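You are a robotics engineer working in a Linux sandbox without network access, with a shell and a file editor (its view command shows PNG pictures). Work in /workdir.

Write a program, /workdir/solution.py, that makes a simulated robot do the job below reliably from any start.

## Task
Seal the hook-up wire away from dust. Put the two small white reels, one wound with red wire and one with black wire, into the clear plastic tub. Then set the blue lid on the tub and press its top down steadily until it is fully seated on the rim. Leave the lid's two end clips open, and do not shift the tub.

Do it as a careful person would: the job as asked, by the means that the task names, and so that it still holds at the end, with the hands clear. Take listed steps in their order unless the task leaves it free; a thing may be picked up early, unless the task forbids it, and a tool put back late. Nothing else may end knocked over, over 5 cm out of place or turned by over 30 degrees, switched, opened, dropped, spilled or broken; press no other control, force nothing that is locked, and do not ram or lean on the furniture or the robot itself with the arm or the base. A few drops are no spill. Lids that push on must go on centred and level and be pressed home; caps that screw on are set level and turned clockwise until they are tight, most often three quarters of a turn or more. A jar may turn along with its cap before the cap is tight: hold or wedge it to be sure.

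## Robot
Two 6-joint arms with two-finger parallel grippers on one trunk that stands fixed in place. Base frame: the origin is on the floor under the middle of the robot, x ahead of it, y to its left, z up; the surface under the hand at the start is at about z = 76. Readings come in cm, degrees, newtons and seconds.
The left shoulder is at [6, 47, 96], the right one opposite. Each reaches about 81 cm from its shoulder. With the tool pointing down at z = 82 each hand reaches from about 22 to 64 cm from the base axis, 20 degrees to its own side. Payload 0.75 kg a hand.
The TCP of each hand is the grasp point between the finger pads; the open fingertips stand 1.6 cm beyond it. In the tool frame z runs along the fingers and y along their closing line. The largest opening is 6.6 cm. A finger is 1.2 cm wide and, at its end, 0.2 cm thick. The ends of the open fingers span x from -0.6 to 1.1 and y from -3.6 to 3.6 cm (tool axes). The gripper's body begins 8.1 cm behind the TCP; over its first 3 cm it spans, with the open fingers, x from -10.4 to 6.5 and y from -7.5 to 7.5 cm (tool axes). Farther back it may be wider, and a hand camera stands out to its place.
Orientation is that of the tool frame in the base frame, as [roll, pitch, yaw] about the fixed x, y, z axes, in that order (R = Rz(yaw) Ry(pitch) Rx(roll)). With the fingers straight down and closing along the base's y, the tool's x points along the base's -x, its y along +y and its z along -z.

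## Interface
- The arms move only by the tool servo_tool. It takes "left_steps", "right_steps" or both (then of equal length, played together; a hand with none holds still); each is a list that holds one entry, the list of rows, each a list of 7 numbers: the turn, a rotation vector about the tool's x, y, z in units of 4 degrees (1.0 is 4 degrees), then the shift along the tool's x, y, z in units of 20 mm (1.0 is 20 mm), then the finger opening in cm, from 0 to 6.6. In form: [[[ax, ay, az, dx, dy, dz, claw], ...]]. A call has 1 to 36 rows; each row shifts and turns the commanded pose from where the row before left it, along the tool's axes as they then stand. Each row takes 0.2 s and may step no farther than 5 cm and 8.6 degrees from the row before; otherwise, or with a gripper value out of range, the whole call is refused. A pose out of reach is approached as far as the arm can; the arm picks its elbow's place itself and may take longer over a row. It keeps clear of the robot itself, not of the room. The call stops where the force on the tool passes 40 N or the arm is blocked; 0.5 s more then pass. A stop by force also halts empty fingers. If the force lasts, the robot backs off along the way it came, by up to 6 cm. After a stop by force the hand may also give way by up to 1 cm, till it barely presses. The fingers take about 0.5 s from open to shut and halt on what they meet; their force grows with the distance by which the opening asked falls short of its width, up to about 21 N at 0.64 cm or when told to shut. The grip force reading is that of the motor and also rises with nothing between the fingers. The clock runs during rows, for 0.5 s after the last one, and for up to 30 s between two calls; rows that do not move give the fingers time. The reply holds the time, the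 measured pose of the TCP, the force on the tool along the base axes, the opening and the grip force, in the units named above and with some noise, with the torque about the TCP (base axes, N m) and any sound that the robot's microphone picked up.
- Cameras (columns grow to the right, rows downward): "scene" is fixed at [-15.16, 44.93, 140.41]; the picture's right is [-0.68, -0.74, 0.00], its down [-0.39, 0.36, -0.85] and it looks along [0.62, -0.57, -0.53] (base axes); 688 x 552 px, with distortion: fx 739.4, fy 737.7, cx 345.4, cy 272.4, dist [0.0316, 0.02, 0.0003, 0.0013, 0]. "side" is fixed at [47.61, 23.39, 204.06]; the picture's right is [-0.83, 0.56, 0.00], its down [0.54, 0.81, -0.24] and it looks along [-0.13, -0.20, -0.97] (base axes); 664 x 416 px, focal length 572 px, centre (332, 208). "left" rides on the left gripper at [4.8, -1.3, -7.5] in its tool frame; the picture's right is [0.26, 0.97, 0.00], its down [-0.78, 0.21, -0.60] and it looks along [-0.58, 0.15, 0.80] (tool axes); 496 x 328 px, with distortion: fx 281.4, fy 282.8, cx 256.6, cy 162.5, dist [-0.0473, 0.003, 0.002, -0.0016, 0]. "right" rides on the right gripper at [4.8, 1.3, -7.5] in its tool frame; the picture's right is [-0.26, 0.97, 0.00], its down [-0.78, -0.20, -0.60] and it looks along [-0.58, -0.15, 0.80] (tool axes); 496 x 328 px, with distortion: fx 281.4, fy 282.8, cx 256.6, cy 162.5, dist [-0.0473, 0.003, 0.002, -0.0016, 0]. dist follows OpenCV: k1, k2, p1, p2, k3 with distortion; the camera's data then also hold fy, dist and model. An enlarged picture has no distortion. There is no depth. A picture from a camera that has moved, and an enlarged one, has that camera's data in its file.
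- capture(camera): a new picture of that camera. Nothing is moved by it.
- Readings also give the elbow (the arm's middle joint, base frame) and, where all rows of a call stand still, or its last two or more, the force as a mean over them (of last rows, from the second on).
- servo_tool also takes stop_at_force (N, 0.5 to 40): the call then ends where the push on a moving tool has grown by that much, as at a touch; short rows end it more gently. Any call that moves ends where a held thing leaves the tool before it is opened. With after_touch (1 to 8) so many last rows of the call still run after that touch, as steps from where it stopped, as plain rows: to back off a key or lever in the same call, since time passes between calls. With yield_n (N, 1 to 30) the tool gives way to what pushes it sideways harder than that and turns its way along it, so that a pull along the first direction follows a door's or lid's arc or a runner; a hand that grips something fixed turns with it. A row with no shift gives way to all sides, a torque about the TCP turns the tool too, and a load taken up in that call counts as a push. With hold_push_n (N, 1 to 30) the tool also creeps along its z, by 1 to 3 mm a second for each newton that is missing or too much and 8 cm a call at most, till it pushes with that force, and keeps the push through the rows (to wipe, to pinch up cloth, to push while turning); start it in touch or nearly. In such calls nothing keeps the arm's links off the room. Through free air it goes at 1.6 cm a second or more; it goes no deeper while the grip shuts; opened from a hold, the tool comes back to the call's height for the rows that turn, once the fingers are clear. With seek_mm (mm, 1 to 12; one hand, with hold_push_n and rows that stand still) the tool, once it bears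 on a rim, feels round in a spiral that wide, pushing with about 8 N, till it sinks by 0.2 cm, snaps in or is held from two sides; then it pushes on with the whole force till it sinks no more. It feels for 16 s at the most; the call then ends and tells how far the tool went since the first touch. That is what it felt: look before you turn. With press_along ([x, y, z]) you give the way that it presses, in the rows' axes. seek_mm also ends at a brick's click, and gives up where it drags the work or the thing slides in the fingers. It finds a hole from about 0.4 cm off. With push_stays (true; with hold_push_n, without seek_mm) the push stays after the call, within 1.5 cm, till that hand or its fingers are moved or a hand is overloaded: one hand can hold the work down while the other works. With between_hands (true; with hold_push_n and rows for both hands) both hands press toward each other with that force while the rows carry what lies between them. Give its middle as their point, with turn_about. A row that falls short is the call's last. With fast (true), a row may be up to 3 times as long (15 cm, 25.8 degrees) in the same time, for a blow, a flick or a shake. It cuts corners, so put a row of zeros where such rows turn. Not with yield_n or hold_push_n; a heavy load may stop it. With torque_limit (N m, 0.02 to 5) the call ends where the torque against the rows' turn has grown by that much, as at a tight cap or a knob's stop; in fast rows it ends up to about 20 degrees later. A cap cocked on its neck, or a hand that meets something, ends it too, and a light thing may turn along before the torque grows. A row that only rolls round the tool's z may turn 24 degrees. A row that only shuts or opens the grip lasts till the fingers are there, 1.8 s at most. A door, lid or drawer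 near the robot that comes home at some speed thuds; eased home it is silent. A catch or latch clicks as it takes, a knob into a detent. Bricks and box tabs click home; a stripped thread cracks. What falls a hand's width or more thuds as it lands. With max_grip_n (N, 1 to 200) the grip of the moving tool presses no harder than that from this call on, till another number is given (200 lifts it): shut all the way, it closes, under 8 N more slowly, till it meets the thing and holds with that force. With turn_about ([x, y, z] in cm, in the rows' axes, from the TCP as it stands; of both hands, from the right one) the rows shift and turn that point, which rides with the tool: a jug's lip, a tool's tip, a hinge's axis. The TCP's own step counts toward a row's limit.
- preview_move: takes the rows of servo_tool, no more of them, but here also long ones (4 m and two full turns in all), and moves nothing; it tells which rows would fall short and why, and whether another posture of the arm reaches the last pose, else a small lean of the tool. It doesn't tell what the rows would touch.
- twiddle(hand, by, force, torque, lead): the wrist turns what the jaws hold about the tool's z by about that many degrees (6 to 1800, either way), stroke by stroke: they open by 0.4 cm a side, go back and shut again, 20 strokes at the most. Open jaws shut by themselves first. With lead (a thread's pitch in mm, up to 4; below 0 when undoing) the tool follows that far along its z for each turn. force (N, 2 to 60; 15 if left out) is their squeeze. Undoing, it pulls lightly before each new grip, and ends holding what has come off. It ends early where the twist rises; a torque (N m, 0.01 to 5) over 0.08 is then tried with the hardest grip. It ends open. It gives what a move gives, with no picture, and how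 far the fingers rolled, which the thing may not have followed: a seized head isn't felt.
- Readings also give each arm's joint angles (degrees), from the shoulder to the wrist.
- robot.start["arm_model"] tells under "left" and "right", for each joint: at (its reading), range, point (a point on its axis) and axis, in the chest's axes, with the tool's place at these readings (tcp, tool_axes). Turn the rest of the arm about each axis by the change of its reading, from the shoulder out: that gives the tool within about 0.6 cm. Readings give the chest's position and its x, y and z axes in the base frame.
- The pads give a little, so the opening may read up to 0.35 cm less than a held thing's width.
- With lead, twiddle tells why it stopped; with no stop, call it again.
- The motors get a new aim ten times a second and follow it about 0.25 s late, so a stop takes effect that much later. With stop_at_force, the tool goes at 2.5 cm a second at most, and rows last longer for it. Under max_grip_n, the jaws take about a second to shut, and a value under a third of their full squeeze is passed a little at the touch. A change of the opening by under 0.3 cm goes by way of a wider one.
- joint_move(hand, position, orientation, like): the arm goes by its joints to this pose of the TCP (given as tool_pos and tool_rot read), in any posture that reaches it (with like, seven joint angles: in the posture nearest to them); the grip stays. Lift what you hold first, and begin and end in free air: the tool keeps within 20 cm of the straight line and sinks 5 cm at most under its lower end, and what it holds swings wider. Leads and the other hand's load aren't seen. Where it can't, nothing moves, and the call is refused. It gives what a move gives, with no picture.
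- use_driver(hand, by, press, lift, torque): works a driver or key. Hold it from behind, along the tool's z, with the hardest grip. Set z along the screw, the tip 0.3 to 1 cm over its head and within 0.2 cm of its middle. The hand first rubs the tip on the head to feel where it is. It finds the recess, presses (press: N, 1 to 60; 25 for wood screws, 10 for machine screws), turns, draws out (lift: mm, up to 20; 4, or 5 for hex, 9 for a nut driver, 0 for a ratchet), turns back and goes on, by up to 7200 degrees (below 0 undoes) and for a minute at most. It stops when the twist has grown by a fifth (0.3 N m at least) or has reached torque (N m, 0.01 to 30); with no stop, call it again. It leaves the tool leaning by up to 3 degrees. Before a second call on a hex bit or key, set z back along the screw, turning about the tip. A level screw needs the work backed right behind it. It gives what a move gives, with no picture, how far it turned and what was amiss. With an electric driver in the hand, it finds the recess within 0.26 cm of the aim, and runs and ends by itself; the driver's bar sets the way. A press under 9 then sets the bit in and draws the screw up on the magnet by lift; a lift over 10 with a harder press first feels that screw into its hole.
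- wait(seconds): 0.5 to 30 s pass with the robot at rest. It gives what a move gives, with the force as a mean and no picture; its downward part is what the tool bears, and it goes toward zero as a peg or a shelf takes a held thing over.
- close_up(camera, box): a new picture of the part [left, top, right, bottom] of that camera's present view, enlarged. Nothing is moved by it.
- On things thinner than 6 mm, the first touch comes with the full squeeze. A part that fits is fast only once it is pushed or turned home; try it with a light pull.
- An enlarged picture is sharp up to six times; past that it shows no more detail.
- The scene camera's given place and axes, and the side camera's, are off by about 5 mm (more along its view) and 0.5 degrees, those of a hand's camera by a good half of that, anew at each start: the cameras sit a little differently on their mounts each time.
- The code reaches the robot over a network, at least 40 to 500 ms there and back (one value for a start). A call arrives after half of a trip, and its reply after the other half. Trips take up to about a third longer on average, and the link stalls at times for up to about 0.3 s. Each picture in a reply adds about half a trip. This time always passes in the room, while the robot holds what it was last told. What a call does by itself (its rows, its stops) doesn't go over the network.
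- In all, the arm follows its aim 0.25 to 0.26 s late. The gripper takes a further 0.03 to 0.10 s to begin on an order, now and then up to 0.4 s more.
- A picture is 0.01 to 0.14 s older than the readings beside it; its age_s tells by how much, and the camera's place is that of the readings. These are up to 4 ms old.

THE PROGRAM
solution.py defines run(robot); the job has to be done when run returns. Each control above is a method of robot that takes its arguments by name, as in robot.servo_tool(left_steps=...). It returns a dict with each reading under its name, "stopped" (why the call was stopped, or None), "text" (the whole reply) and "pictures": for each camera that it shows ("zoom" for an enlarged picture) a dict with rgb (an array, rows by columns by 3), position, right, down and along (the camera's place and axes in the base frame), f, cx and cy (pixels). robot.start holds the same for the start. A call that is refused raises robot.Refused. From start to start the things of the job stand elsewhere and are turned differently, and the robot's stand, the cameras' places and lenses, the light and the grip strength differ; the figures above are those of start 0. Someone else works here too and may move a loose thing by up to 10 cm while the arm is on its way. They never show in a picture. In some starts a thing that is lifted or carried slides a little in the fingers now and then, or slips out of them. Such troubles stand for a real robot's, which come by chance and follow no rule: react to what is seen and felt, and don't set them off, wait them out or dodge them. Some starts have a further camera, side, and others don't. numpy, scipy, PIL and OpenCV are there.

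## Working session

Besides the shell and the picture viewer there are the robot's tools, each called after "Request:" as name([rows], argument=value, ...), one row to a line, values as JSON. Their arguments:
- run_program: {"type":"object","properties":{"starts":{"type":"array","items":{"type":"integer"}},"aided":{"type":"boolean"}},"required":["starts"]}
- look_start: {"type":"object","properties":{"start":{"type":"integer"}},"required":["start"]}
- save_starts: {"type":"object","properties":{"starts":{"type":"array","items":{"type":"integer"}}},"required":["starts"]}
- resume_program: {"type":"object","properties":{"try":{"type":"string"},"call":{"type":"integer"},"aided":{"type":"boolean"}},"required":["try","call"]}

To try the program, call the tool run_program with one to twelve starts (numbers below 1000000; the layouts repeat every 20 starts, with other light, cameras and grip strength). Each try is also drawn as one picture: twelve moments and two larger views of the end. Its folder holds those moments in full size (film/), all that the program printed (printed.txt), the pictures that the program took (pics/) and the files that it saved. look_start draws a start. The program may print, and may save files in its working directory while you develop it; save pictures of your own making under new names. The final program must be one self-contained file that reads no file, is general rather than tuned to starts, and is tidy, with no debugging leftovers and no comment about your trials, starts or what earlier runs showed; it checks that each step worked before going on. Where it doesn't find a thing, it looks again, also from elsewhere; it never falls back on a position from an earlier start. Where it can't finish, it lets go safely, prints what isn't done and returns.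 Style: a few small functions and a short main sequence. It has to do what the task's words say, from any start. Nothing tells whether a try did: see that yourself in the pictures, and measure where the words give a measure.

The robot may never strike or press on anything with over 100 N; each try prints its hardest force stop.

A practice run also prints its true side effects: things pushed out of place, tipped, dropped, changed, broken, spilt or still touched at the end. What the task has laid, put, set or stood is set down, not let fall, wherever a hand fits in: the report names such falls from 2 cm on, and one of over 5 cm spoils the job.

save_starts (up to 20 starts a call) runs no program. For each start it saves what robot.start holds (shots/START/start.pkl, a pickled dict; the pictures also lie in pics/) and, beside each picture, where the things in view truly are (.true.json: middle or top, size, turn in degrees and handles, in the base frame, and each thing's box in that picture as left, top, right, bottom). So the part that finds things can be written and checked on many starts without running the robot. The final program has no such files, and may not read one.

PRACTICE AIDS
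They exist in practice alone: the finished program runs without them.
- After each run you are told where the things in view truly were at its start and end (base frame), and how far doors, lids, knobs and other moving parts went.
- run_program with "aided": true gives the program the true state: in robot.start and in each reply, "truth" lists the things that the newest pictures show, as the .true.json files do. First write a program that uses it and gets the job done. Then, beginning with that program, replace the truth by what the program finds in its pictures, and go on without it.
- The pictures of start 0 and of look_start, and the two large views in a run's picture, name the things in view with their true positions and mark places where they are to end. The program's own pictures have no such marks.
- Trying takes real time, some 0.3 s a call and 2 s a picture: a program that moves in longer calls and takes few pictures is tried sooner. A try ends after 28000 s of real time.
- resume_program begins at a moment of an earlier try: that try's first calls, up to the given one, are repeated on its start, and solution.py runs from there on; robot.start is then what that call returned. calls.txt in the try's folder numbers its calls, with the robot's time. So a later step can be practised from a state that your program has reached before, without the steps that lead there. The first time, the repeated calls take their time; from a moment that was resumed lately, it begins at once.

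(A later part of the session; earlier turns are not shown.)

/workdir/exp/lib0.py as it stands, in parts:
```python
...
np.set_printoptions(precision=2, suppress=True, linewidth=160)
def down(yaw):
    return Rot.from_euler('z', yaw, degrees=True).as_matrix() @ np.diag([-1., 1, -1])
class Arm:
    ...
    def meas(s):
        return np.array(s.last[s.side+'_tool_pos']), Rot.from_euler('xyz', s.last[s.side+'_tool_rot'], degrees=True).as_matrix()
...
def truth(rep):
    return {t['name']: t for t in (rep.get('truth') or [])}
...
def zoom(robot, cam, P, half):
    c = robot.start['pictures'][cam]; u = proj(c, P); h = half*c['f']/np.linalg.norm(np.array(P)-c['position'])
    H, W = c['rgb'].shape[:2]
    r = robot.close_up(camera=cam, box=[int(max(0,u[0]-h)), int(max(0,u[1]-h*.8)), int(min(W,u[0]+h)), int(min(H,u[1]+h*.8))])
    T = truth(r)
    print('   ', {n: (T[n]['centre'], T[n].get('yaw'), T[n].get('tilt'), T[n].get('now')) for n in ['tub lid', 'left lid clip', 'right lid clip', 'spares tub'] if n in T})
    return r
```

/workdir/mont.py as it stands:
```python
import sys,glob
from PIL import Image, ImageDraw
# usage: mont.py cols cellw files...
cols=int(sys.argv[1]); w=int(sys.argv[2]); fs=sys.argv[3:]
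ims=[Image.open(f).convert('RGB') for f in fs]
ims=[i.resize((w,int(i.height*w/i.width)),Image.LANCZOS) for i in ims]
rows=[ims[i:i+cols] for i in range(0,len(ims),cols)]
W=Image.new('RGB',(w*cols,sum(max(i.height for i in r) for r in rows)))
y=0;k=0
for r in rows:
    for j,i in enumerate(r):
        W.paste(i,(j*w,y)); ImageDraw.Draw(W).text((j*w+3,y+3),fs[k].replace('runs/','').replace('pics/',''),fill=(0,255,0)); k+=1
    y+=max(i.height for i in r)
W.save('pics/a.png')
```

Request:
run_program(starts=[0], aided=true)

```text
start 0: the program ran to its end; ended at 35 s after 19 calls; force stops 0; side effects: tub clip left is still touched; picture: runs/003_start0/film.png
truly, at the start (base frame, cm): red wire reel middle [45.7, -16.0, 77.2], turned -177.0 degrees; spares tub middle [46.2, 3.7, 79.0], turned -75.0 degrees; black wire reel middle [47.9, 18.9, 77.2], turned -9.0 degrees; right lid clip middle [32.0, -4.5, 76.7], turned to 99.9 degrees (shut 0.0, open 100.0); tub lid middle [32.0, 5.0, 76.3], turned -90.0 degrees; left lid clip middle [32.0, 14.5, 76.7], turned to 99.9 degrees (shut 0.0, open 100.0); sponge middle [57.5, 2.5, 76.9]; transmitter bind button middle [62.4, 15.7, 80.2], slid to -0.0 (shut 0.0, open 0.2); steel parts dish middle [62.5, -34.0, 78.1], turned -90.0 degrees; red arming switch middle [63.6, 27.9, 81.4], turned to -22.0 degrees (shut -22.0, open 22.0); green power board middle [70.0, 0.0, 76.2], turned -84.0 degrees
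truly, at the end (base frame, cm): red wire reel middle [45.7, -16.0, 77.2], turned -177.0 degrees; spares tub middle [46.2, 3.7, 79.0], turned -75.0 degrees; black wire reel middle [47.9, 18.9, 77.2], turned -9.0 degrees; left lid clip middle [32.2, 14.9, 85.8], turned to 98.1 degrees (shut 0.0, open 100.0); tub lid middle [32.0, 5.4, 85.0], turned -91.0 degrees; right lid clip middle [31.7, -4.1, 84.8], turned to 100.0 degrees (shut 0.0, open 100.0); sponge middle [57.5, 2.5, 76.9]; transmitter bind button middle [62.4, 15.7, 80.2], slid to -0.0 (shut 0.0, open 0.2); yaw stick middle [68.1, 15.9, 82.3], turned to 0.0 degrees (shut -26.0, open 26.0); radio transmitter middle [71.9, 20.4, 78.3], turned -98.0 degrees; throttle stick middle [68.1, 26.0, 81.9], turned to -26.0 degrees (shut -26.0, open 26.0); green power board middle [70.0, 0.0, 76.2], turned -84.0 degrees; steel parts dish middle [62.5, -34.0, 78.1], turned -90.0 degrees
truly, parts that move: right lid clip turns from 0 (shut) to 100 (open) degrees: 99.9 at the start, 99.9 to 100 on the way, 100 at the end; left lid clip turns from 0 (shut) to 100 (open) degrees: 99.9 at the start, 98.1 to 100 on the way, 98.1 at the end; transmitter bind button slides from 0 (shut) to 2 (open) mm: -0 at the start, -0 to -0 on the way, -0 at the end; red arming switch turns from -22 (shut) to 22 (open) degrees: -22 at the start, -22 to -22 on the way, -22 at the end; yaw stick turns from -26 (shut) to 26 (open) degrees: 0 at the start, 0 to 0 on the way, 0 at the end; throttle stick turns from -26 (shut) to 26 (open) degrees: -26 at the start, -26 to -26 on the way, -26 at the end
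 t 3.5 cmd [32.  14.5 88. ] err [0.03 0.05 0.56] rerr [-0.6 -0.3  0.4] F [2.6, -2.5, 6.1] open 6.6 0.1 stop None []
 t 5.4 cmd [32.  14.5 80. ] err [ 0.23 -0.33  0.62] rerr [-0.7 -0.3  0.1] F [1.2, -1.1, 5.2] open 6.6 0.1 stop None []
    {'tub lid': ([32.0, 5.0, 76.3], -90.0, 0, None), 'left lid clip': ([32.0, 14.5, 76.7], None, None, 99.9), 'right lid clip': ([32.0, -4.5, 76.7], None, None, 99.9), 'spares tub': ([46.2, 3.7, 79.0], -75.0, 0, None)}
 t 8.8 cmd [32.  14.5 77.3] err [ 0.22 -0.31  0.6 ] rerr [-0.7 -0.3  0.1] F [0.6, 0.1, 5.7] open 6.6 0.2 stop None []
    {'tub lid': ([32.0, 5.0, 76.3], -90.0, 0, None), 'left lid clip': ([32.0, 14.5, 76.7], None, None, 99.9), 'right lid clip': ([32.0, -4.5, 76.7], None, None, 99.9), 'spares tub': ([46.2, 3.7, 79.0], -75.0, 0, None)}
 t 11.7 cmd [32.  14.5 77.3] err [ 0.21 -0.28  0.55] rerr [-0.6 -0.3  0.1] F [0.6, 1.2, 5.0] open 4.32 21.0 stop None []
    {'tub lid': ([32.1, 4.9, 76.4], -92.0, 1, None), 'left lid clip': ([32.4, 14.4, 76.6], None, None, 100.0), 'right lid clip': ([31.9, -4.6, 76.8], None, None, 99.9), 'spares tub': ([46.2, 3.7, 79.0], -75.0, 0, None)}
 t 16.6 cmd [32.  14.5 81. ] err [-0.35  0.44 -1.35] rerr [1.2  1.1  0.01] F [-0.3, 0.5, -10.5] open 4.32 20.5 stop None []
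    {'tub lid': ([31.6, 5.7, 77.8], -92.0, 3, None), 'left lid clip': ([31.9, 15.1, 78.5], None, None, 98.2), 'right lid clip': ([31.3, -3.8, 77.7], None, None, 100.0), 'spares tub': ([46.2, 3.7, 79.0], -75.0, 0, None)}
 t 21.8 cmd [32.  14.5 88. ] err [-0.21  0.27 -1.44] rerr [1.3  1.2  0.01] F [0.7, 0.5, -10.5] open 4.32 20.7 stop None []
    {'tub lid': ([31.9, 5.5, 84.7], -91.0, 3, None), 'left lid clip': ([32.1, 15.0, 85.4], None, None, 98.1), 'right lid clip': ([31.6, -4.0, 84.5], None, None, 100.0), 'spares tub': ([46.2, 3.7, 79.0], -75.0, 0, None)}
    {'tub lid': ([32.0, 5.4, 85.0], -91.0, 3, None), 'left lid clip': ([32.2, 14.9, 85.8], None, None, 98.1), 'right lid clip': ([31.7, -4.1, 84.8], None, None, 100.0), 'spares tub': ([46.2, 3.7, 79.0], -75.0, 0, None)}
```

```bash
cd /workdir; python3 mont.py 4 440 $(ls runs/003_start0/pics/*.png | tail -n +5 | head -10)
```

```text
(no output)
```

View /workdir/pics/a.png

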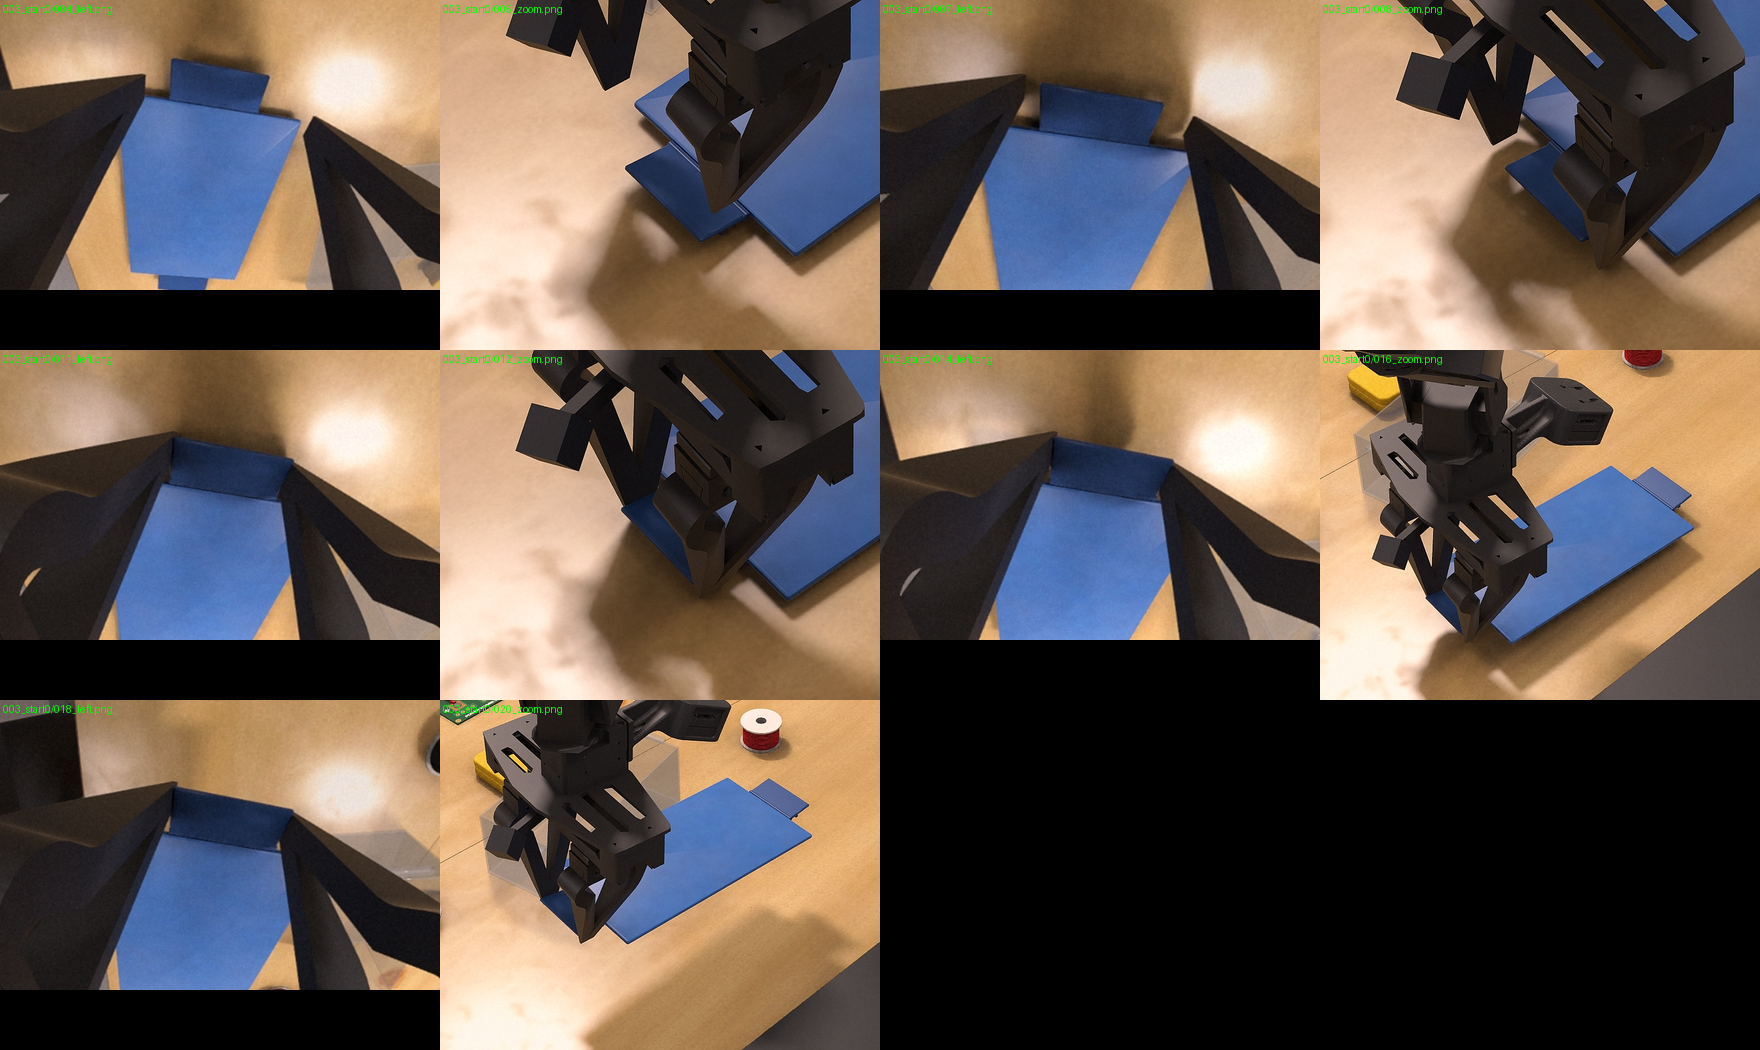

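```bash
cd /workdir; cat >> exp/lib0.py <<'E'
def jac(model, q):
    R, t = np.eye(3), np.zeros(3); ax=[]; pts=[]
    for a, p, q0, qq in zip(model['axis'], model['point'], model['at'], q):
        a, p = np.array(a), np.array(p)
        if not a.any(): continue
        ax.append(R@a); pts.append(R@p+t)
        Q = Rot.from_rotvec(a*(qq-q0), degrees=True).as_matrix()
        R, t = R@Q, t + R@(p-Q@p)
    tcp = R@model['tcp']+t
    return np.array([[*np.cross(a, tcp-p)*np.pi/180, *a] for a, p in zip(ax, pts)]).T, tcp
E
cat exp/lib0.py > solution.py; cat >> solution.py <<'E'
import io, contextlib
def run(robot):
    rng = np.random.default_rng(0)
    for side, base, yaw in (('left', [45, 15, 92], -90), ('right', [42, -15, 92], 45)):
        L = Arm(robot, side); M = robot.start['arm_model'][side]
        prev = None
        def go(*a, **k):
            nonlocal prev
            with contextlib.redirect_stdout(io.StringIO()): l = L.go(*a, **k)
            J, tcp = jac(M, l[side+'_joint angles']); p, R = L.meas()
            e = np.linalg.solve(J, np.r_[L.p-p, Rot.from_matrix(L.R@R.T).as_rotvec(degrees=True)])
            q = np.delete(l[side+'_joint angles'], 2)
            print('dq', q-(q if prev is None else prev), 'lag', e, 'fk', tcp+l['chest position']-p); prev = q
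        go(base, down(yaw), still=1)
        for s in (1,-1,1,-1):
            J, _ = jac(M, L.last[side+'_joint angles'])
            for k in range(4):
                d = J @ (s*np.array([1,-1,1,1,-1,1])*.7)
                go(L.p+d[:3], Rot.from_rotvec(d[3:], degrees=True).as_matrix()@L.R, still=1)
        go(np.array(base)+[-10,np.sign(base[1])*20,10])
E
```

```text
(no output)
```

Request:
run_program(starts=[0,1], aided=true)

```text
start 0: the program ran to its end; ended at 53 s after 36 calls; force stops 0; side effects: none; picture: runs/004_start0/film.png
truly, at the start (base frame, cm): red wire reel middle [45.7, -16.0, 77.2], turned -177.0 degrees; spares tub middle [46.2, 3.7, 79.0], turned -75.0 degrees; black wire reel middle [47.9, 18.9, 77.2], turned -9.0 degrees; right lid clip middle [32.0, -4.5, 76.7], turned to 99.9 degrees (shut 0.0, open 100.0); tub lid middle [32.0, 5.0, 76.3], turned -90.0 degrees; left lid clip middle [32.0, 14.5, 76.7], turned to 99.9 degrees (shut 0.0, open 100.0); sponge middle [57.5, 2.5, 76.9]; transmitter bind button middle [62.4, 15.7, 80.2], slid to -0.0 (shut 0.0, open 0.2); steel parts dish middle [62.5, -34.0, 78.1], turned -90.0 degrees; red arming switch middle [63.6, 27.9, 81.4], turned to -22.0 degrees (shut -22.0, open 22.0); green power board middle [70.0, 0.0, 76.2], turned -84.0 degrees
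truly, at the end (base frame, cm): red wire reel middle [45.7, -16.0, 77.2], turned -177.0 degrees; spares tub middle [46.2, 3.7, 79.0], turned -75.0 degrees; black wire reel middle [47.9, 18.9, 77.2], turned -9.0 degrees; left lid clip middle [32.0, 14.5, 76.7], turned to 99.9 degrees (shut 0.0, open 100.0); red arming switch middle [63.6, 27.9, 81.4], turned to -22.0 degrees (shut -22.0, open 22.0); steel washer middle [60.5, -33.4, 77.5], turned -90.0 degrees; steel parts dish middle [62.5, -34.0, 78.1], turned -90.0 degrees; throttle stick middle [68.1, 26.0, 81.9], turned to -26.0 degrees (shut -26.0, open 26.0); tub lid middle [32.0, 5.0, 76.3], turned -90.0 degrees; right lid clip middle [32.0, -4.5, 76.7], turned to 99.9 degrees (shut 0.0, open 100.0); transmitter bind button middle [62.4, 15.7, 80.2], slid to -0.0 (shut 0.0, open 0.2); radio module middle [61.9, 59.5, 84.4], turned -40.0 degrees; transmitter power switch middle [68.3, 20.9, 81.4], turned to -22.0 degrees (shut -22.0, open 22.0); yaw stick middle [68.1, 15.9, 82.3], turned to 0.0 degrees (shut -26.0, open 26.0); radio transmitter middle [71.9, 20.4, 78.3], turned -98.0 degrees; flux remover spray trigger middle [74.2, -33.8, 91.0], turned to -0.0 degrees (shut 0.0, open 20.0)
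truly, parts that move: right lid clip turns from 0 (shut) to 100 (open) degrees: 99.9 at the start, 99.9 to 99.9 on the way, 99.9 at the end; left lid clip turns from 0 (shut) to 100 (open) degrees: 99.9 at the start, 99.9 to 99.9 on the way, 99.9 at the end; transmitter bind button slides from 0 (shut) to 2 (open) mm: -0 at the start, -0 to -0 on the way, -0 at the end; red arming switch turns from -22 (shut) to 22 (open) degrees: -22 at the start, -22 to -22 on the way, -22 at the end; yaw stick turns from -26 (shut) to 26 (open) degrees: 0 at the start, 0 to 0 on the way, 0 at the end; throttle stick turns from -26 (shut) to 26 (open) degrees: -26 at the start, -26 to -26 on the way, -26 at the end; flux remover spray trigger turns from 0 (shut) to 20 (open) degrees: -0 at the start, -0 to -0 on the way, -0 at the end; transmitter power switch turns from -22 (shut) to 22 (open) degrees: -22 at the start, -22 to -22 on the way, -22 at the end
 ]
dq [ 0.8  0.   0.8  0.4 -0.8  1.1] lag [ 0.13 -1.53  0.71 -0.04 -0.57  0.1 ] fk [0.02 0.02 0.01]
dq [ 0.8 -0.1  0.7  0.7 -0.9  0.6] lag [ 0.1  -2.06  0.62 -0.06 -0.37  0.25] fk [-0.02 -0.01 -0.  ]
dq [-0.4  0.   0.  -0.4 -0.1 -0.2] lag [-0.16 -1.37 -0.09 -0.4   0.43 -0.21] fk [-0.03 -0.04  0.01]
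dq [-0.7  0.  -0.1 -0.8  0.9 -0.9] lag [-0.21 -0.6  -0.64 -0.19  0.2  -0.04] fk [-0.05 -0.   -0.07]
dq [-0.8  0.  -0.9 -0.4  0.6 -0.7] lag [-0.09  0.19 -0.56 -0.56  0.21 -0.15] fk [-0.01 -0.02 -0.08]
dq [-0.6  0.6 -1.3 -0.9  0.9 -0.9] lag [-0.16  0.21  0.08 -0.38 -0.16  0.03] fk [-0.01 -0.03 -0.02]
dq [-17.  -39.6  37.8   0.2   2.3 -17.1] lag [-0.1  -1.44  0.48 -0.46  0.56  0.1 ] fk [-0.04 -0.02  0.01]
dq [0. 0. 0. 0. 0. 0.] lag [-0.08  1.18 -0.61 -0.15  0.22 -0.14] fk [-0.    0.    0.02]
dq [ 0.5  0.1  0.3  0.5 -0.6  0.2] lag [ 0.21  0.44 -0.22 -0.08  0.14  0.41] fk [-0.03  0.02 -0.02]
dq [ 0.8  0.   0.4  0.5 -0.3  0.6] lag [ 0.09 -0.28  0.16  0.21 -0.25  0.4 ] fk [-0.09 -0.01 -0.04]
dq [ 0.5  0.   0.8  1.  -1.   0.7] lag [ 0.28 -0.93 -0.09 -0.15 -0.    0.49] fk [-0.02  0.01 -0.01]
dq [ 0.8 -0.3  0.6  0.5 -0.6  0.6] lag [ 0.21 -1.37  0.07 -0.01 -0.26  0.58] fk [-0.03 -0.01  0.01]
dq [-0.4  0.  -0.6 -0.2  0.5 -0.2] lag [-0.16 -0.57 -0.15 -0.38  0.06 -0.02] fk [-0.01 -0.01 -0.01]
dq [-0.6  0.  -0.4 -0.8  0.3 -0.3] lag [-0.23  0.16 -0.5  -0.36  0.45 -0.34] fk [ 0.   -0.01 -0.01]
dq [-0.6  0.2 -0.7 -0.9  0.8 -0.8] lag [-0.31  0.68 -0.45 -0.25  0.26 -0.22] fk [ 0.01 -0.05 -0.04]
dq [-0.8  0.7 -0.8 -0.3  0.7 -0.7] lag [-0.17  0.63 -0.4  -0.54  0.21 -0.23] fk [-0.04 -0.    0.04]
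dq [ 0.5  0.1  0.   0.  -0.1  0.4] lag [ 0.02 -0.06  0.26  0.16 -0.36 -0.05] fk [-0.03 -0.01 -0.04]
dq [ 0.6  0.   0.3  0.8 -0.4  0.4] lag [ 0.06 -0.78  0.75  0.02 -0.77  0.22] fk [-0.   -0.07 -0.06]
dq [ 0.8 -0.1  0.4  0.5 -0.5  1.1] lag [ 0.08 -1.41  0.93  0.07 -0.95  0.02] fk [-0.01 -0.02  0.02]
dq [ 0.6 -0.4  0.8  0.7 -1.1  0.3] lag [ 0.16 -1.58  0.67  0.1  -0.45  0.31] fk [-0.   -0.03  0.01]
dq [-0.3  0.   0.  -0.2  0.1 -0.2] lag [-0.23 -0.89 -0.   -0.29  0.13 -0.28] fk [-0.04 -0.    0.  ]
dq [-0.7  0.  -0.4 -0.8  0.5 -0.9] lag [-0.22 -0.18 -0.28 -0.27  0.15 -0.03] fk [-0.   -0.   -0.01]
dq [-0.9  0.  -0.5 -0.5  0.6 -0.8] lag [ 0.04  0.53 -0.5  -0.49  0.32  0.05] fk [-0.07 -0.   -0.01]
dq [-0.5  0.9 -1.3 -1.   0.8 -0.7] lag [-0.15  0.41 -0.01 -0.28  0.24  0.06] fk [-0.04 -0.03 -0.01]
dq [-17.  -40.2  35.    0.3   5.6 -16.9] lag [-0.17 -0.94  0.37 -0.31  0.73 -0.08] fk [-0.04 -0.   -0.02]

start 1: the program ran to its end; ended at 51 s after 36 calls; force stops 0; side effects: none; picture: runs/004_start1/film.png
truly, at the start (base frame, cm): red wire reel middle [42.2, -11.8, 77.2], turned 175.0 degrees; spares tub middle [45.0, 0.0, 79.0], turned -90.0 degrees; black wire reel middle [33.8, 16.4, 77.2], turned 165.0 degrees; left lid clip middle [32.0, 9.5, 76.7], turned to 99.9 degrees (shut 0.0, open 100.0); right lid clip middle [32.0, -9.5, 76.7], turned to 99.9 degrees (shut 0.0, open 100.0); fourth propeller nut middle [55.5, 37.8, 86.9], turned -90.0 degrees; tub lid middle [32.0, 0.0, 76.3], turned -90.0 degrees; fourth motor middle [55.5, 37.8, 83.4], turned to 0.0 degrees (shut 0.0, open 360.0); red arming switch middle [63.6, 22.9, 81.4], turned to -22.0 degrees (shut -22.0, open 22.0); transmitter bind button middle [62.4, 10.7, 80.2],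 slid to -0.0 (shut 0.0, open 0.2); throttle stick middle [68.1, 21.0, 81.9], turned to -26.0 degrees (shut -26.0, open 26.0); transmitter power switch middle [68.3, 16.0, 81.4], turned to -22.0 degrees (shut -22.0, open 22.0); yaw stick middle [68.1, 10.9, 82.3], turned to 0.0 degrees (shut -26.0, open 26.0); sponge middle [57.5, -2.5, 76.9]; radio transmitter middle [71.9, 15.5, 78.3], turned -98.0 degrees; jumper pins middle [63.6, 39.9, 76.1], turned -40.0 degrees
truly, at the end (base frame, cm): red wire reel middle [42.2, -11.8, 77.2], turned 175.0 degrees; spares tub middle [45.0, 0.0, 79.0], turned -90.0 degrees; black wire reel middle [33.8, 16.4, 77.2], turned 165.0 degrees; fourth propeller nut middle [55.5, 37.8, 86.9], turned -90.0 degrees; fourth motor middle [55.5, 37.8, 83.4], turned to 0.0 degrees (shut 0.0, open 360.0); left lid clip middle [32.0, 9.5, 76.7], turned to 99.9 degrees (shut 0.0, open 100.0); right lid clip middle [32.0, -9.5, 76.7], turned to 99.9 degrees (shut 0.0, open 100.0); red arming switch middle [63.6, 22.9, 81.4], turned to -22.0 degrees (shut -22.0, open 22.0); radio module middle [61.9, 54.5, 84.4], turned -40.0 degrees; steel parts dish middle [62.5, -39.0, 78.1], turned -90.0 degrees; jumper pins middle [63.6, 39.9, 76.1], turned -40.0 degrees; throttle stick middle [68.1, 21.0, 81.9], turned to -26.0 degrees (shut -26.0, open 26.0); black jumper wire middle [65.9, 43.8, 76.1]; transmitter bind button middle [62.4, 10.7, 80.2], slid to -0.0 (shut 0.0, open 0.2); tub lid middle [32.0, 0.0, 76.3], turned -90.0 degrees; transmitter power switch middle [68.3, 16.0, 81.4], turned to -22.0 degrees (shut -22.0, open 22.0)
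truly, parts that move: left lid clip turns from 0 (shut) to 100 (open) degrees: 99.9 at the start, 99.9 to 99.9 on the way, 99.9 at the end; right lid clip turns from 0 (shut) to 100 (open) degrees: 99.9 at the start, 99.9 to 99.9 on the way, 99.9 at the end; fourth motor turns from 0 (shut) to 360 (open) degrees: 0 at the start, 0 to 0 on the way, 0 at the end; red arming switch turns from -22 (shut) to 22 (open) degrees: -22 at the start, -22 to -22 on the way, -22 at the end; transmitter bind button slides from 0 (shut) to 2 (open) mm: -0 at the start, -0 to -0 on the way, -0 at the end; throttle stick turns from -26 (shut) to 26 (open) degrees: -26 at the start, -26 to -26 on the way, -26 at the end; transmitter power switch turns from -22 (shut) to 22 (open) degrees: -22 at the start, -22 to -22 on the way, -22 at the end; yaw stick turns from -26 (shut) to 26 (open) degrees: 0 at the start, 0 to 0 on the way, 0 at the end
0.  ]
dq [ 0.8  0.   0.7  0.5 -0.7  0.6] lag [ 0.12 -1.82  1.05  0.36 -0.97  0.06] fk [-0.01 -0.04 -0.04]
dq [ 0.8 -0.7  1.2  0.7 -1.4  1.1] lag [ 0.05 -1.78  0.4   0.32 -0.19 -0.25] fk [-0.01 -0.03  0.02]
dq [-0.4  0.  -0.3 -0.3  0.6 -0.8] lag [-0.27 -1.02 -0.08 -0.08 -0.08 -0.17] fk [ 0.01 -0.03  0.  ]
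dq [-0.8  0.  -0.6 -0.6  0.5 -0.7] lag [-0.16 -0.27 -0.13 -0.22  0.06 -0.23] fk [-0.   -0.01 -0.07]
dq [-0.7  0.  -0.7 -0.7  0.7 -0.6] lag [-0.2   0.46 -0.22 -0.14  0.05 -0.39] fk [ 0.02 -0.   -0.04]
dq [-0.5  0.7 -0.8 -1.2  0.7 -0.4] lag [-0.33  0.53 -0.21  0.33  0.02 -0.7 ] fk [-0.01 -0.04 -0.04]
dq [-17.2 -39.9  37.3   0.8   3.2 -17.4] lag [-0.16 -0.84  0.82 -0.29 -0.22 -0.31] fk [-0.03 -0.01 -0.02]
dq [0. 0. 0. 0. 0. 0.] lag [-0.21  0.56 -0.09 -0.1  -0.48 -0.28] fk [ 0.02 -0.01 -0.03]
dq [ 0.4  0.1 -0.1  0.6 -0.4  0.1] lag [ 0.16 -0.19  0.66 -0.16 -0.72  0.37] fk [ 0.02 -0.01 -0.04]
dq [ 0.7  0.   0.8  0.6 -1.1  1. ] lag [ 0.1  -0.85  0.5  -0.   -0.33  0.07] fk [ 0.05 -0.02 -0.04]
dq [ 0.6  0.   0.9  0.8 -0.9  0.6] lag [ 0.3  -1.55  0.33 -0.17 -0.09  0.22] fk [-0.03 -0.02 -0.05]
dq [ 0.8 -0.5  0.6  0.6 -0.9  0.6] lag [ 0.24 -1.69  0.35 -0.15 -0.09  0.37] fk [ 0.02  0.03 -0.04]
dq [-0.5 -0.1 -0.2 -0.6  0.7 -0.2] lag [-0.05 -0.88 -0.24 -0.21  0.07 -0.26] fk [ 0.05 -0.03 -0.  ]
dq [-0.7 -0.1 -0.7 -0.7  0.7 -0.9] lag [-0.03 -0.08 -0.27 -0.19  0.07 -0.1 ] fk [ 0.03 -0.02  0.02]
dq [-0.8  0.  -0.6 -0.4  0.6 -0.5] lag [ 0.04  0.61 -0.28 -0.49  0.05 -0.29] fk [ 0.03 -0.06 -0.01]
dq [-0.7  0.9 -1.1 -0.6  0.8 -1. ] lag [ 0.16  0.55 -0.07 -0.69 -0.05  0.12] fk [ 0.03  0.   -0.02]
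dq [ 0.4  0.   0.   0.2 -0.1  0.3] lag [ 0.39 -0.22  0.72 -0.2  -0.68  0.41] fk [ 0.04 -0.06 -0.01]
dq [ 1.   0.   0.9  0.6 -1.3  1.1] lag [ 0.2  -0.95  0.49 -0.14 -0.15  0.01] fk [0.01 0.   0.03]
dq [ 0.6  0.   0.2  0.8 -0.1  0.3] lag [ 0.3  -1.55  0.84 -0.19 -0.65  0.42] fk [-0.    0.01  0.03]
dq [ 0.9 -0.4  1.1  0.3 -1.3  1.2] lag [ 0.14 -1.83  0.49  0.14 -0.22 -0.03] fk [-0.01  0.   -0.  ]
dq [-0.5  0.   0.  -0.2  0.  -0.3] lag [-0.09 -1.04 -0.33 -0.34  0.5  -0.43] fk [ 0.04  0.02 -0.01]
dq [-0.6 -0.1 -0.9 -0.7  1.2 -0.9] lag [-0.21 -0.28 -0.11 -0.32 -0.02 -0.34] fk [ 0.03 -0.01  0.01]
dq [-0.8  0.  -0.8 -0.7  0.6 -0.9] lag [-0.09  0.42 -0.1  -0.33  0.13 -0.16] fk [ 0.02 -0.01  0.07]
dq [-0.7  0.7 -0.6 -0.6  0.6 -0.5] lag [-0.07  0.5  -0.2  -0.41  0.12 -0.35] fk [0.   0.   0.01]
dq [-17.3 -39.9  34.7   0.2   5.8 -17.4] lag [ 0.25 -1.11  0.47 -0.56  0.48  0.06] fk [ 0.04 -0.01 -0.03]
```

```bash
cd /workdir; python3 - <<'E'
s=open('exp/lib0.py').read()
s=s.replace("def down(yaw)","_log=open('log.txt','w')\nimport builtins\ndef print(*a): builtins.print(*a,file=_log,flush=True)\ndef down(yaw)",1)
open('exp/lib0.py','w').write(s)
E
cat exp/lib0.py > solution.py; cat >> solution.py <<'E'
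def run(robot):
    T = truth(robot.start); c = np.array(T['left lid clip']['centre'])
    Rr = Arm(robot, 'right'); Rr.go([30,-35,105])
    L = Arm(robot, 'left')
    L.go([c[0], c[1], 88], down(-90))
    L.go([c[0], c[1], 80], still=2)
    robot.capture(camera='left')
    l=L.go([c[0], c[1], 77.3], step=.5, still=2); print(l.get('truth'))
    robot.capture(camera='left')
    L.go(claw=0, still=2)
    L.go([c[0], c[1], 95], step=.5, still=2)
    cam = robot.start['pictures']['scene']['position']
    for yaw, P, tilts in ((-90, [40, 15, 100], (52, 80)), (0, [36, 8, 100], (50,))):
        for t in tilts:
            R = Rot.from_euler('y', -t, degrees=True).as_matrix() @ down(yaw)
            L.go(P, R, turn=4, still=2)
            p, R = L.meas()
            zoom(robot, 'scene', p - 7*R[:,0]-2*R[:,2], 14)
            zoom(robot, 'scene', p - 16.5*R[:,0], 5.5)
        L.go([40,15,100], down(-45), turn=4)
E
```

```text
(no output)
```

Request:
run_program(starts=[1], aided=true)

```text
start 1: the program ran to its end; ended at 46 s after 20 calls; force stops 0; side effects: none; picture: runs/005_start1/film.png
truly, at the start (base frame, cm): red wire reel middle [42.2, -11.8, 77.2], turned 175.0 degrees; spares tub middle [45.0, 0.0, 79.0], turned -90.0 degrees; black wire reel middle [33.8, 16.4, 77.2], turned 165.0 degrees; left lid clip middle [32.0, 9.5, 76.7], turned to 99.9 degrees (shut 0.0, open 100.0); right lid clip middle [32.0, -9.5, 76.7], turned to 99.9 degrees (shut 0.0, open 100.0); fourth propeller nut middle [55.5, 37.8, 86.9], turned -90.0 degrees; tub lid middle [32.0, 0.0, 76.3], turned -90.0 degrees; fourth motor middle [55.5, 37.8, 83.4], turned to 0.0 degrees (shut 0.0, open 360.0); red arming switch middle [63.6, 22.9, 81.4], turned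 to -22.0 degrees (shut -22.0, open 22.0); transmitter bind button middle [62.4, 10.7, 80.2], slid to -0.0 (shut 0.0, open 0.2); throttle stick middle [68.1, 21.0, 81.9], turned to -26.0 degrees (shut -26.0, open 26.0); transmitter power switch middle [68.3, 16.0, 81.4], turned to -22.0 degrees (shut -22.0, open 22.0); yaw stick middle [68.1, 10.9, 82.3], turned to 0.0 degrees (shut -26.0, open 26.0); sponge middle [57.5, -2.5, 76.9]; radio transmitter middle [71.9, 15.5, 78.3], turned -98.0 degrees; jumper pins middle [63.6, 39.9, 76.1], turned -40.0 degrees
truly, at the end (base frame, cm): red wire reel middle [42.2, -11.8, 77.2], turned 175.0 degrees; spares tub middle [45.0, 0.0, 79.0], turned -90.0 degrees; black wire reel middle [33.8, 16.4, 77.2], turned 165.0 degrees; left lid clip middle [30.4, 9.3, 76.7], turned to 100.0 degrees (shut 0.0, open 100.0); tub lid middle [32.7, 0.1, 76.3], turned -76.0 degrees; transmitter bind button middle [62.4, 10.7, 80.2], slid to -0.0 (shut 0.0, open 0.2); fourth propeller nut middle [55.5, 37.8, 86.9], turned -90.0 degrees; fourth motor middle [55.5, 37.8, 83.4], turned to 0.0 degrees (shut 0.0, open 360.0); yaw stick middle [68.1, 10.9, 82.3], turned to 0.0 degrees (shut -26.0, open 26.0); right lid clip middle [35.0, -9.2, 76.7], turned to 100.0 degrees (shut 0.0, open 100.0); sponge middle [57.5, -2.5, 76.9]; radio transmitter middle [71.9, 15.5, 78.3], turned -98.0 degrees; jumper pins middle [63.6, 39.9, 76.1], turned -40.0 degrees; steel parts dish middle [62.5, -39.0, 78.1], turned -90.0 degrees; green power board middle [70.0, -5.0, 76.2], turned -84.0 degrees
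truly, parts that move: left lid clip turns from 0 (shut) to 100 (open) degrees: 99.9 at the start, 98.2 to 100 on the way, 100 at the end; right lid clip turns from 0 (shut) to 100 (open) degrees: 99.9 at the start, 99.9 to 100 on the way, 100 at the end; fourth motor turns from 0 (shut) to 360 (open) degrees: 0 at the start, 0 to 0 on the way, 0 at the end; red arming switch turns from -22 (shut) to 22 (open) degrees: -22 at the start, -22 to -22 on the way, -22 at the end; transmitter bind button slides from 0 (shut) to 2 (open) mm: -0 at the start, -0 to -0 on the way, -0 at the end; throttle stick turns from -26 (shut) to 26 (open) degrees: -26 at the start, -26 to -26 on the way, -26 at the end; transmitter power switch turns from -22 (shut) to 22 (open) degrees: -22 at the start, -22 to -22 on the way, -22 at the end; yaw stick turns from -26 (shut) to 26 (open) degrees: 0 at the start, 0 to 0 on the way, 0 at the end
```

```bash
cd /workdir; cut -c1-200 runs/005_start1/log.txt | head -12; python3 mont.py 3 600 $(ls runs/005_start1/pics/*zoom.png)
```

```text
 t 2.3 cmd [ 30. -35. 105.] err [-0.04  0.03 -0.07] rerr [ 0.3  0.7 -0.1] F [11.6, 7.5, 6.5] open 6.59 0.1 stop None []
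 t 5.8 cmd [32.   9.5 88. ] err [0.28 0.06 0.5 ] rerr [-0.5 -0.8  0.6] F [0.2, 0.2, 4.8] open 6.59 0.1 stop None []
 t 7.6 cmd [32.   9.5 80. ] err [ 0.44 -0.09  0.66] rerr [-0.2 -0.6  0.2] F [-0.4, 1.0, 5.3] open 6.59 0.1 stop None []
 t 10.5 cmd [32.   9.5 77.3] err [ 0.35 -0.19  0.6 ] rerr [-0.2 -0.6  0. ] F [1.7, -1.1, 5.2] open 6.59 0.0 stop None []
[{'name': 'red wire reel', 'centre': [42.2, -11.8, 77.2], 'size': [3.8, 3.7, 2.4], 'yaw': 175.0, 'tilt': 0, 'foot_top_z': [76.0, 78.3]}, {'name': 'spares tub', 'centre': [45.0, 0.0, 79.0], 'size': [16
 t 12.9 cmd [32.   9.5 77.3] err [ 0.48 -0.1   0.62] rerr [-0.3 -0.6  0.2] F [1.3, 0.1, 5.9] open 0.0 25.4 stop None []
 t 22.2 cmd [32.   9.5 95. ] err [ 0.05  0.15 -1.47] rerr [1.7  0.9  0.11] F [0.5, -0.2, -9.3] open 0.0 25.4 stop None []
 t 26.0 cmd [ 40.  15. 100.] err [ 0.15  0.02 -0.93] rerr [1.3 0.2 0.3] F [7.3, -14.3, -1.2] open 0.0 25.7 stop None []
    {'tub lid': ([32.7, 0.1, 76.3], -76.0, 0, None), 'left lid clip': ([30.4, 9.3, 76.7], None, None, 100.0), 'right lid clip': ([35.0, -9.2, 76.7], None, None, 100.0), 'spares tub': ([45.0, 0.0, 79.0
    {'tub lid': ([32.7, 0.1, 76.3], -76.0, 0, None), 'left lid clip': ([30.4, 9.3, 76.7], None, None, 100.0), 'right lid clip': ([35.0, -9.2, 76.7], None, None, 100.0), 'spares tub': ([45.0, 0.0, 79.0
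 t 29.7 cmd [ 40.  15. 100.] err [ 0.19 -0.05  0.64] rerr [-0.9 -0.2  0.4] F [1.1, -0.8, 5.7] open 0.0 26.0 stop None []
    {'tub lid': ([32.7, 0.1, 76.3], -76.0, 0, None), 'left lid clip': ([30.4, 9.3, 76.7], None, None, 100.0), 'right lid clip': ([35.0, -9.2, 76.7], None, None, 100.0), 'spares tub': ([45.0, 0.0, 79.0
```

View /workdir/pics/a.png

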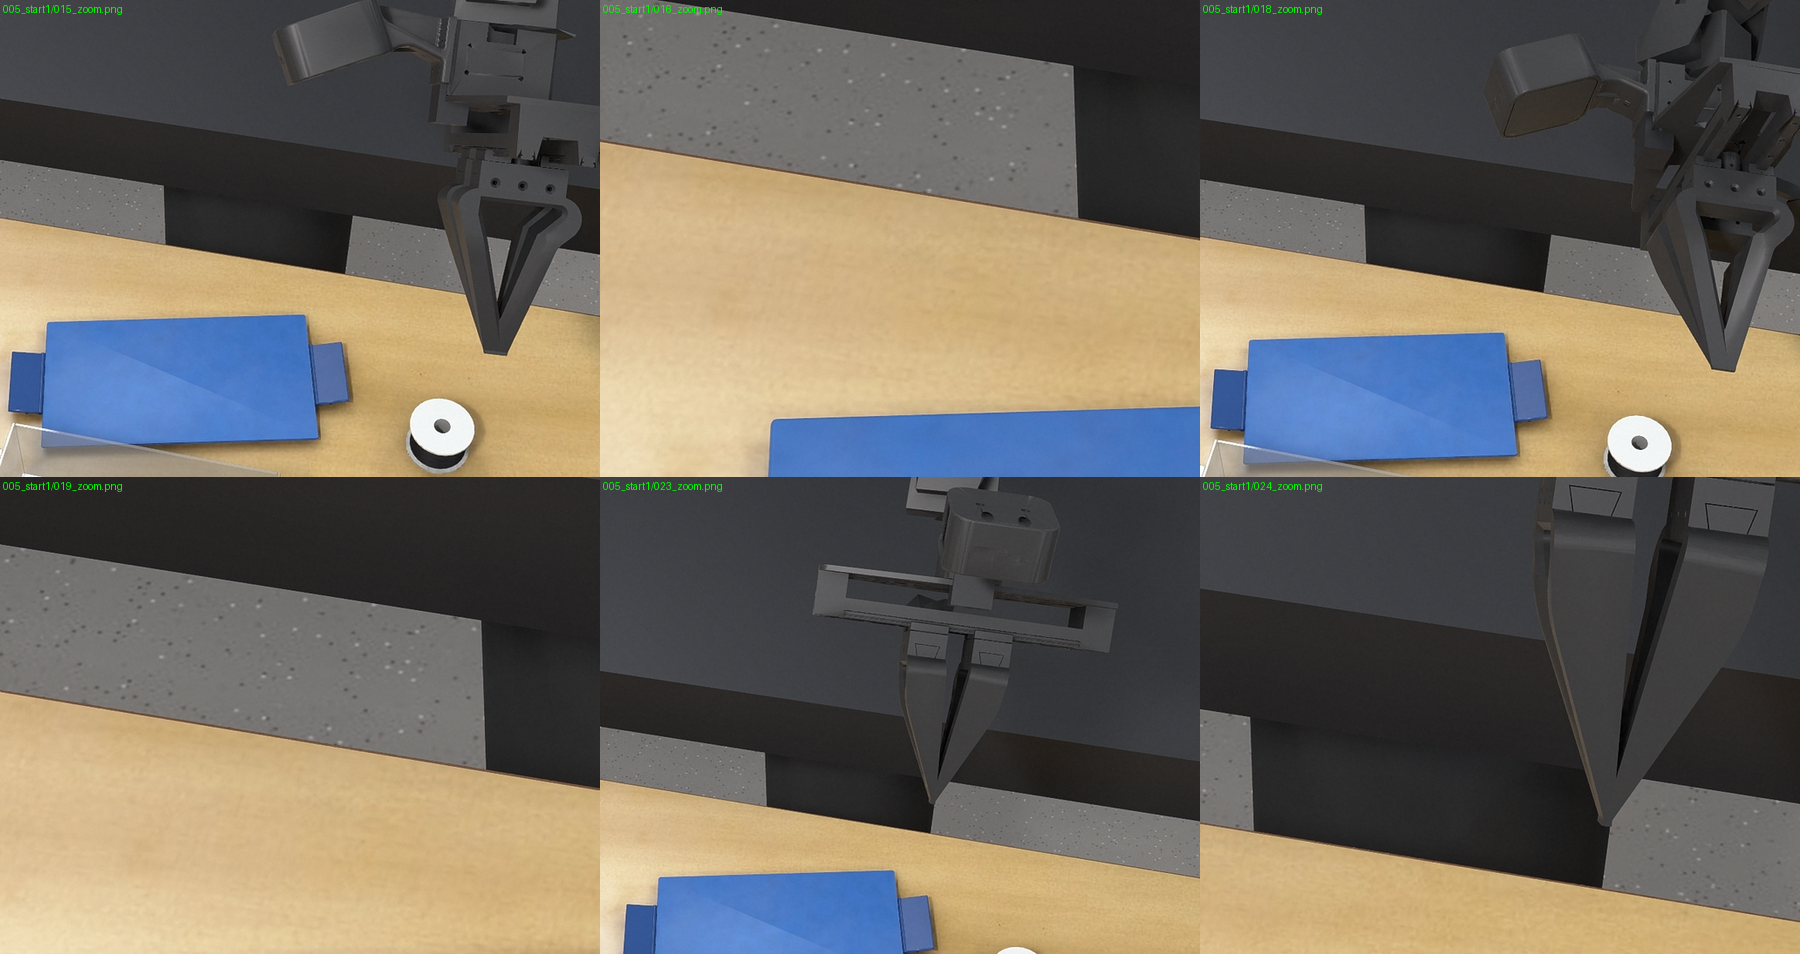

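```bash
cd /workdir; python3 mont.py 4 440 runs/005_start1/pics/00[1-9]_left.png shots/{0,1,2,3,4,5,8,9}/pics/000_left.png shots/{8,9}/pics/000_right.png; python3 -c "
import pickle
for i in range(0,20,3):
    s=pickle.load(open(f'shots/{i}/start.pkl','rb'))['pictures']
    print([(s[c]['f'],s[c]['cx'],s[c]['cy'],s[c].get('dist',[0])[0]) for c in ('left','scene')], s['side']['position'],s['side']['f'],s['side']['rgb'].shape)
"
```

```text
[(281.4, 256.6, 162.5, np.float64(-0.0473)), (739.4, 345.4, 272.4, np.float64(0.0316))] [ 47.61  23.39 204.06] 571.5 (416, 664, 3)
[(281.4, 256.6, 162.5, np.float64(-0.0473)), (729.8, 345.4, 272.4, np.float64(0.0316))] [ 20.16   1.14 170.15] 571.5 (416, 664, 3)
[(281.4, 256.6, 162.5, np.float64(-0.0473)), (739.4, 345.4, 272.4, np.float64(0.0316))] [ 51.25   5.76 170.51] 571.5 (416, 664, 3)
[(281.4, 256.6, 162.5, np.float64(-0.0473)), (702.9, 345.4, 272.4, np.float64(0.0316))] [ 44.49 -14.92 165.46] 550.4 (416, 664, 3)
[(281.4, 256.6, 162.5, np.float64(-0.0473)), (739.4, 345.4, 272.4, np.float64(0.0316))] [  3.92 -14.65 165.01] 492.7 (416, 664, 3)
[(281.4, 256.6, 162.5, np.float64(-0.0473)), (714.7, 345.4, 272.4, np.float64(0.0316))] [ 68.91 -20.84 198.62] 571.5 (416, 664, 3)
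[(281.4, 256.6, 162.5, np.float64(-0.0473)), (709.6, 345.4, 272.4, np.float64(0.0316))] [ 14.99   6.81 166.99] 493.9 (416, 664, 3)
```

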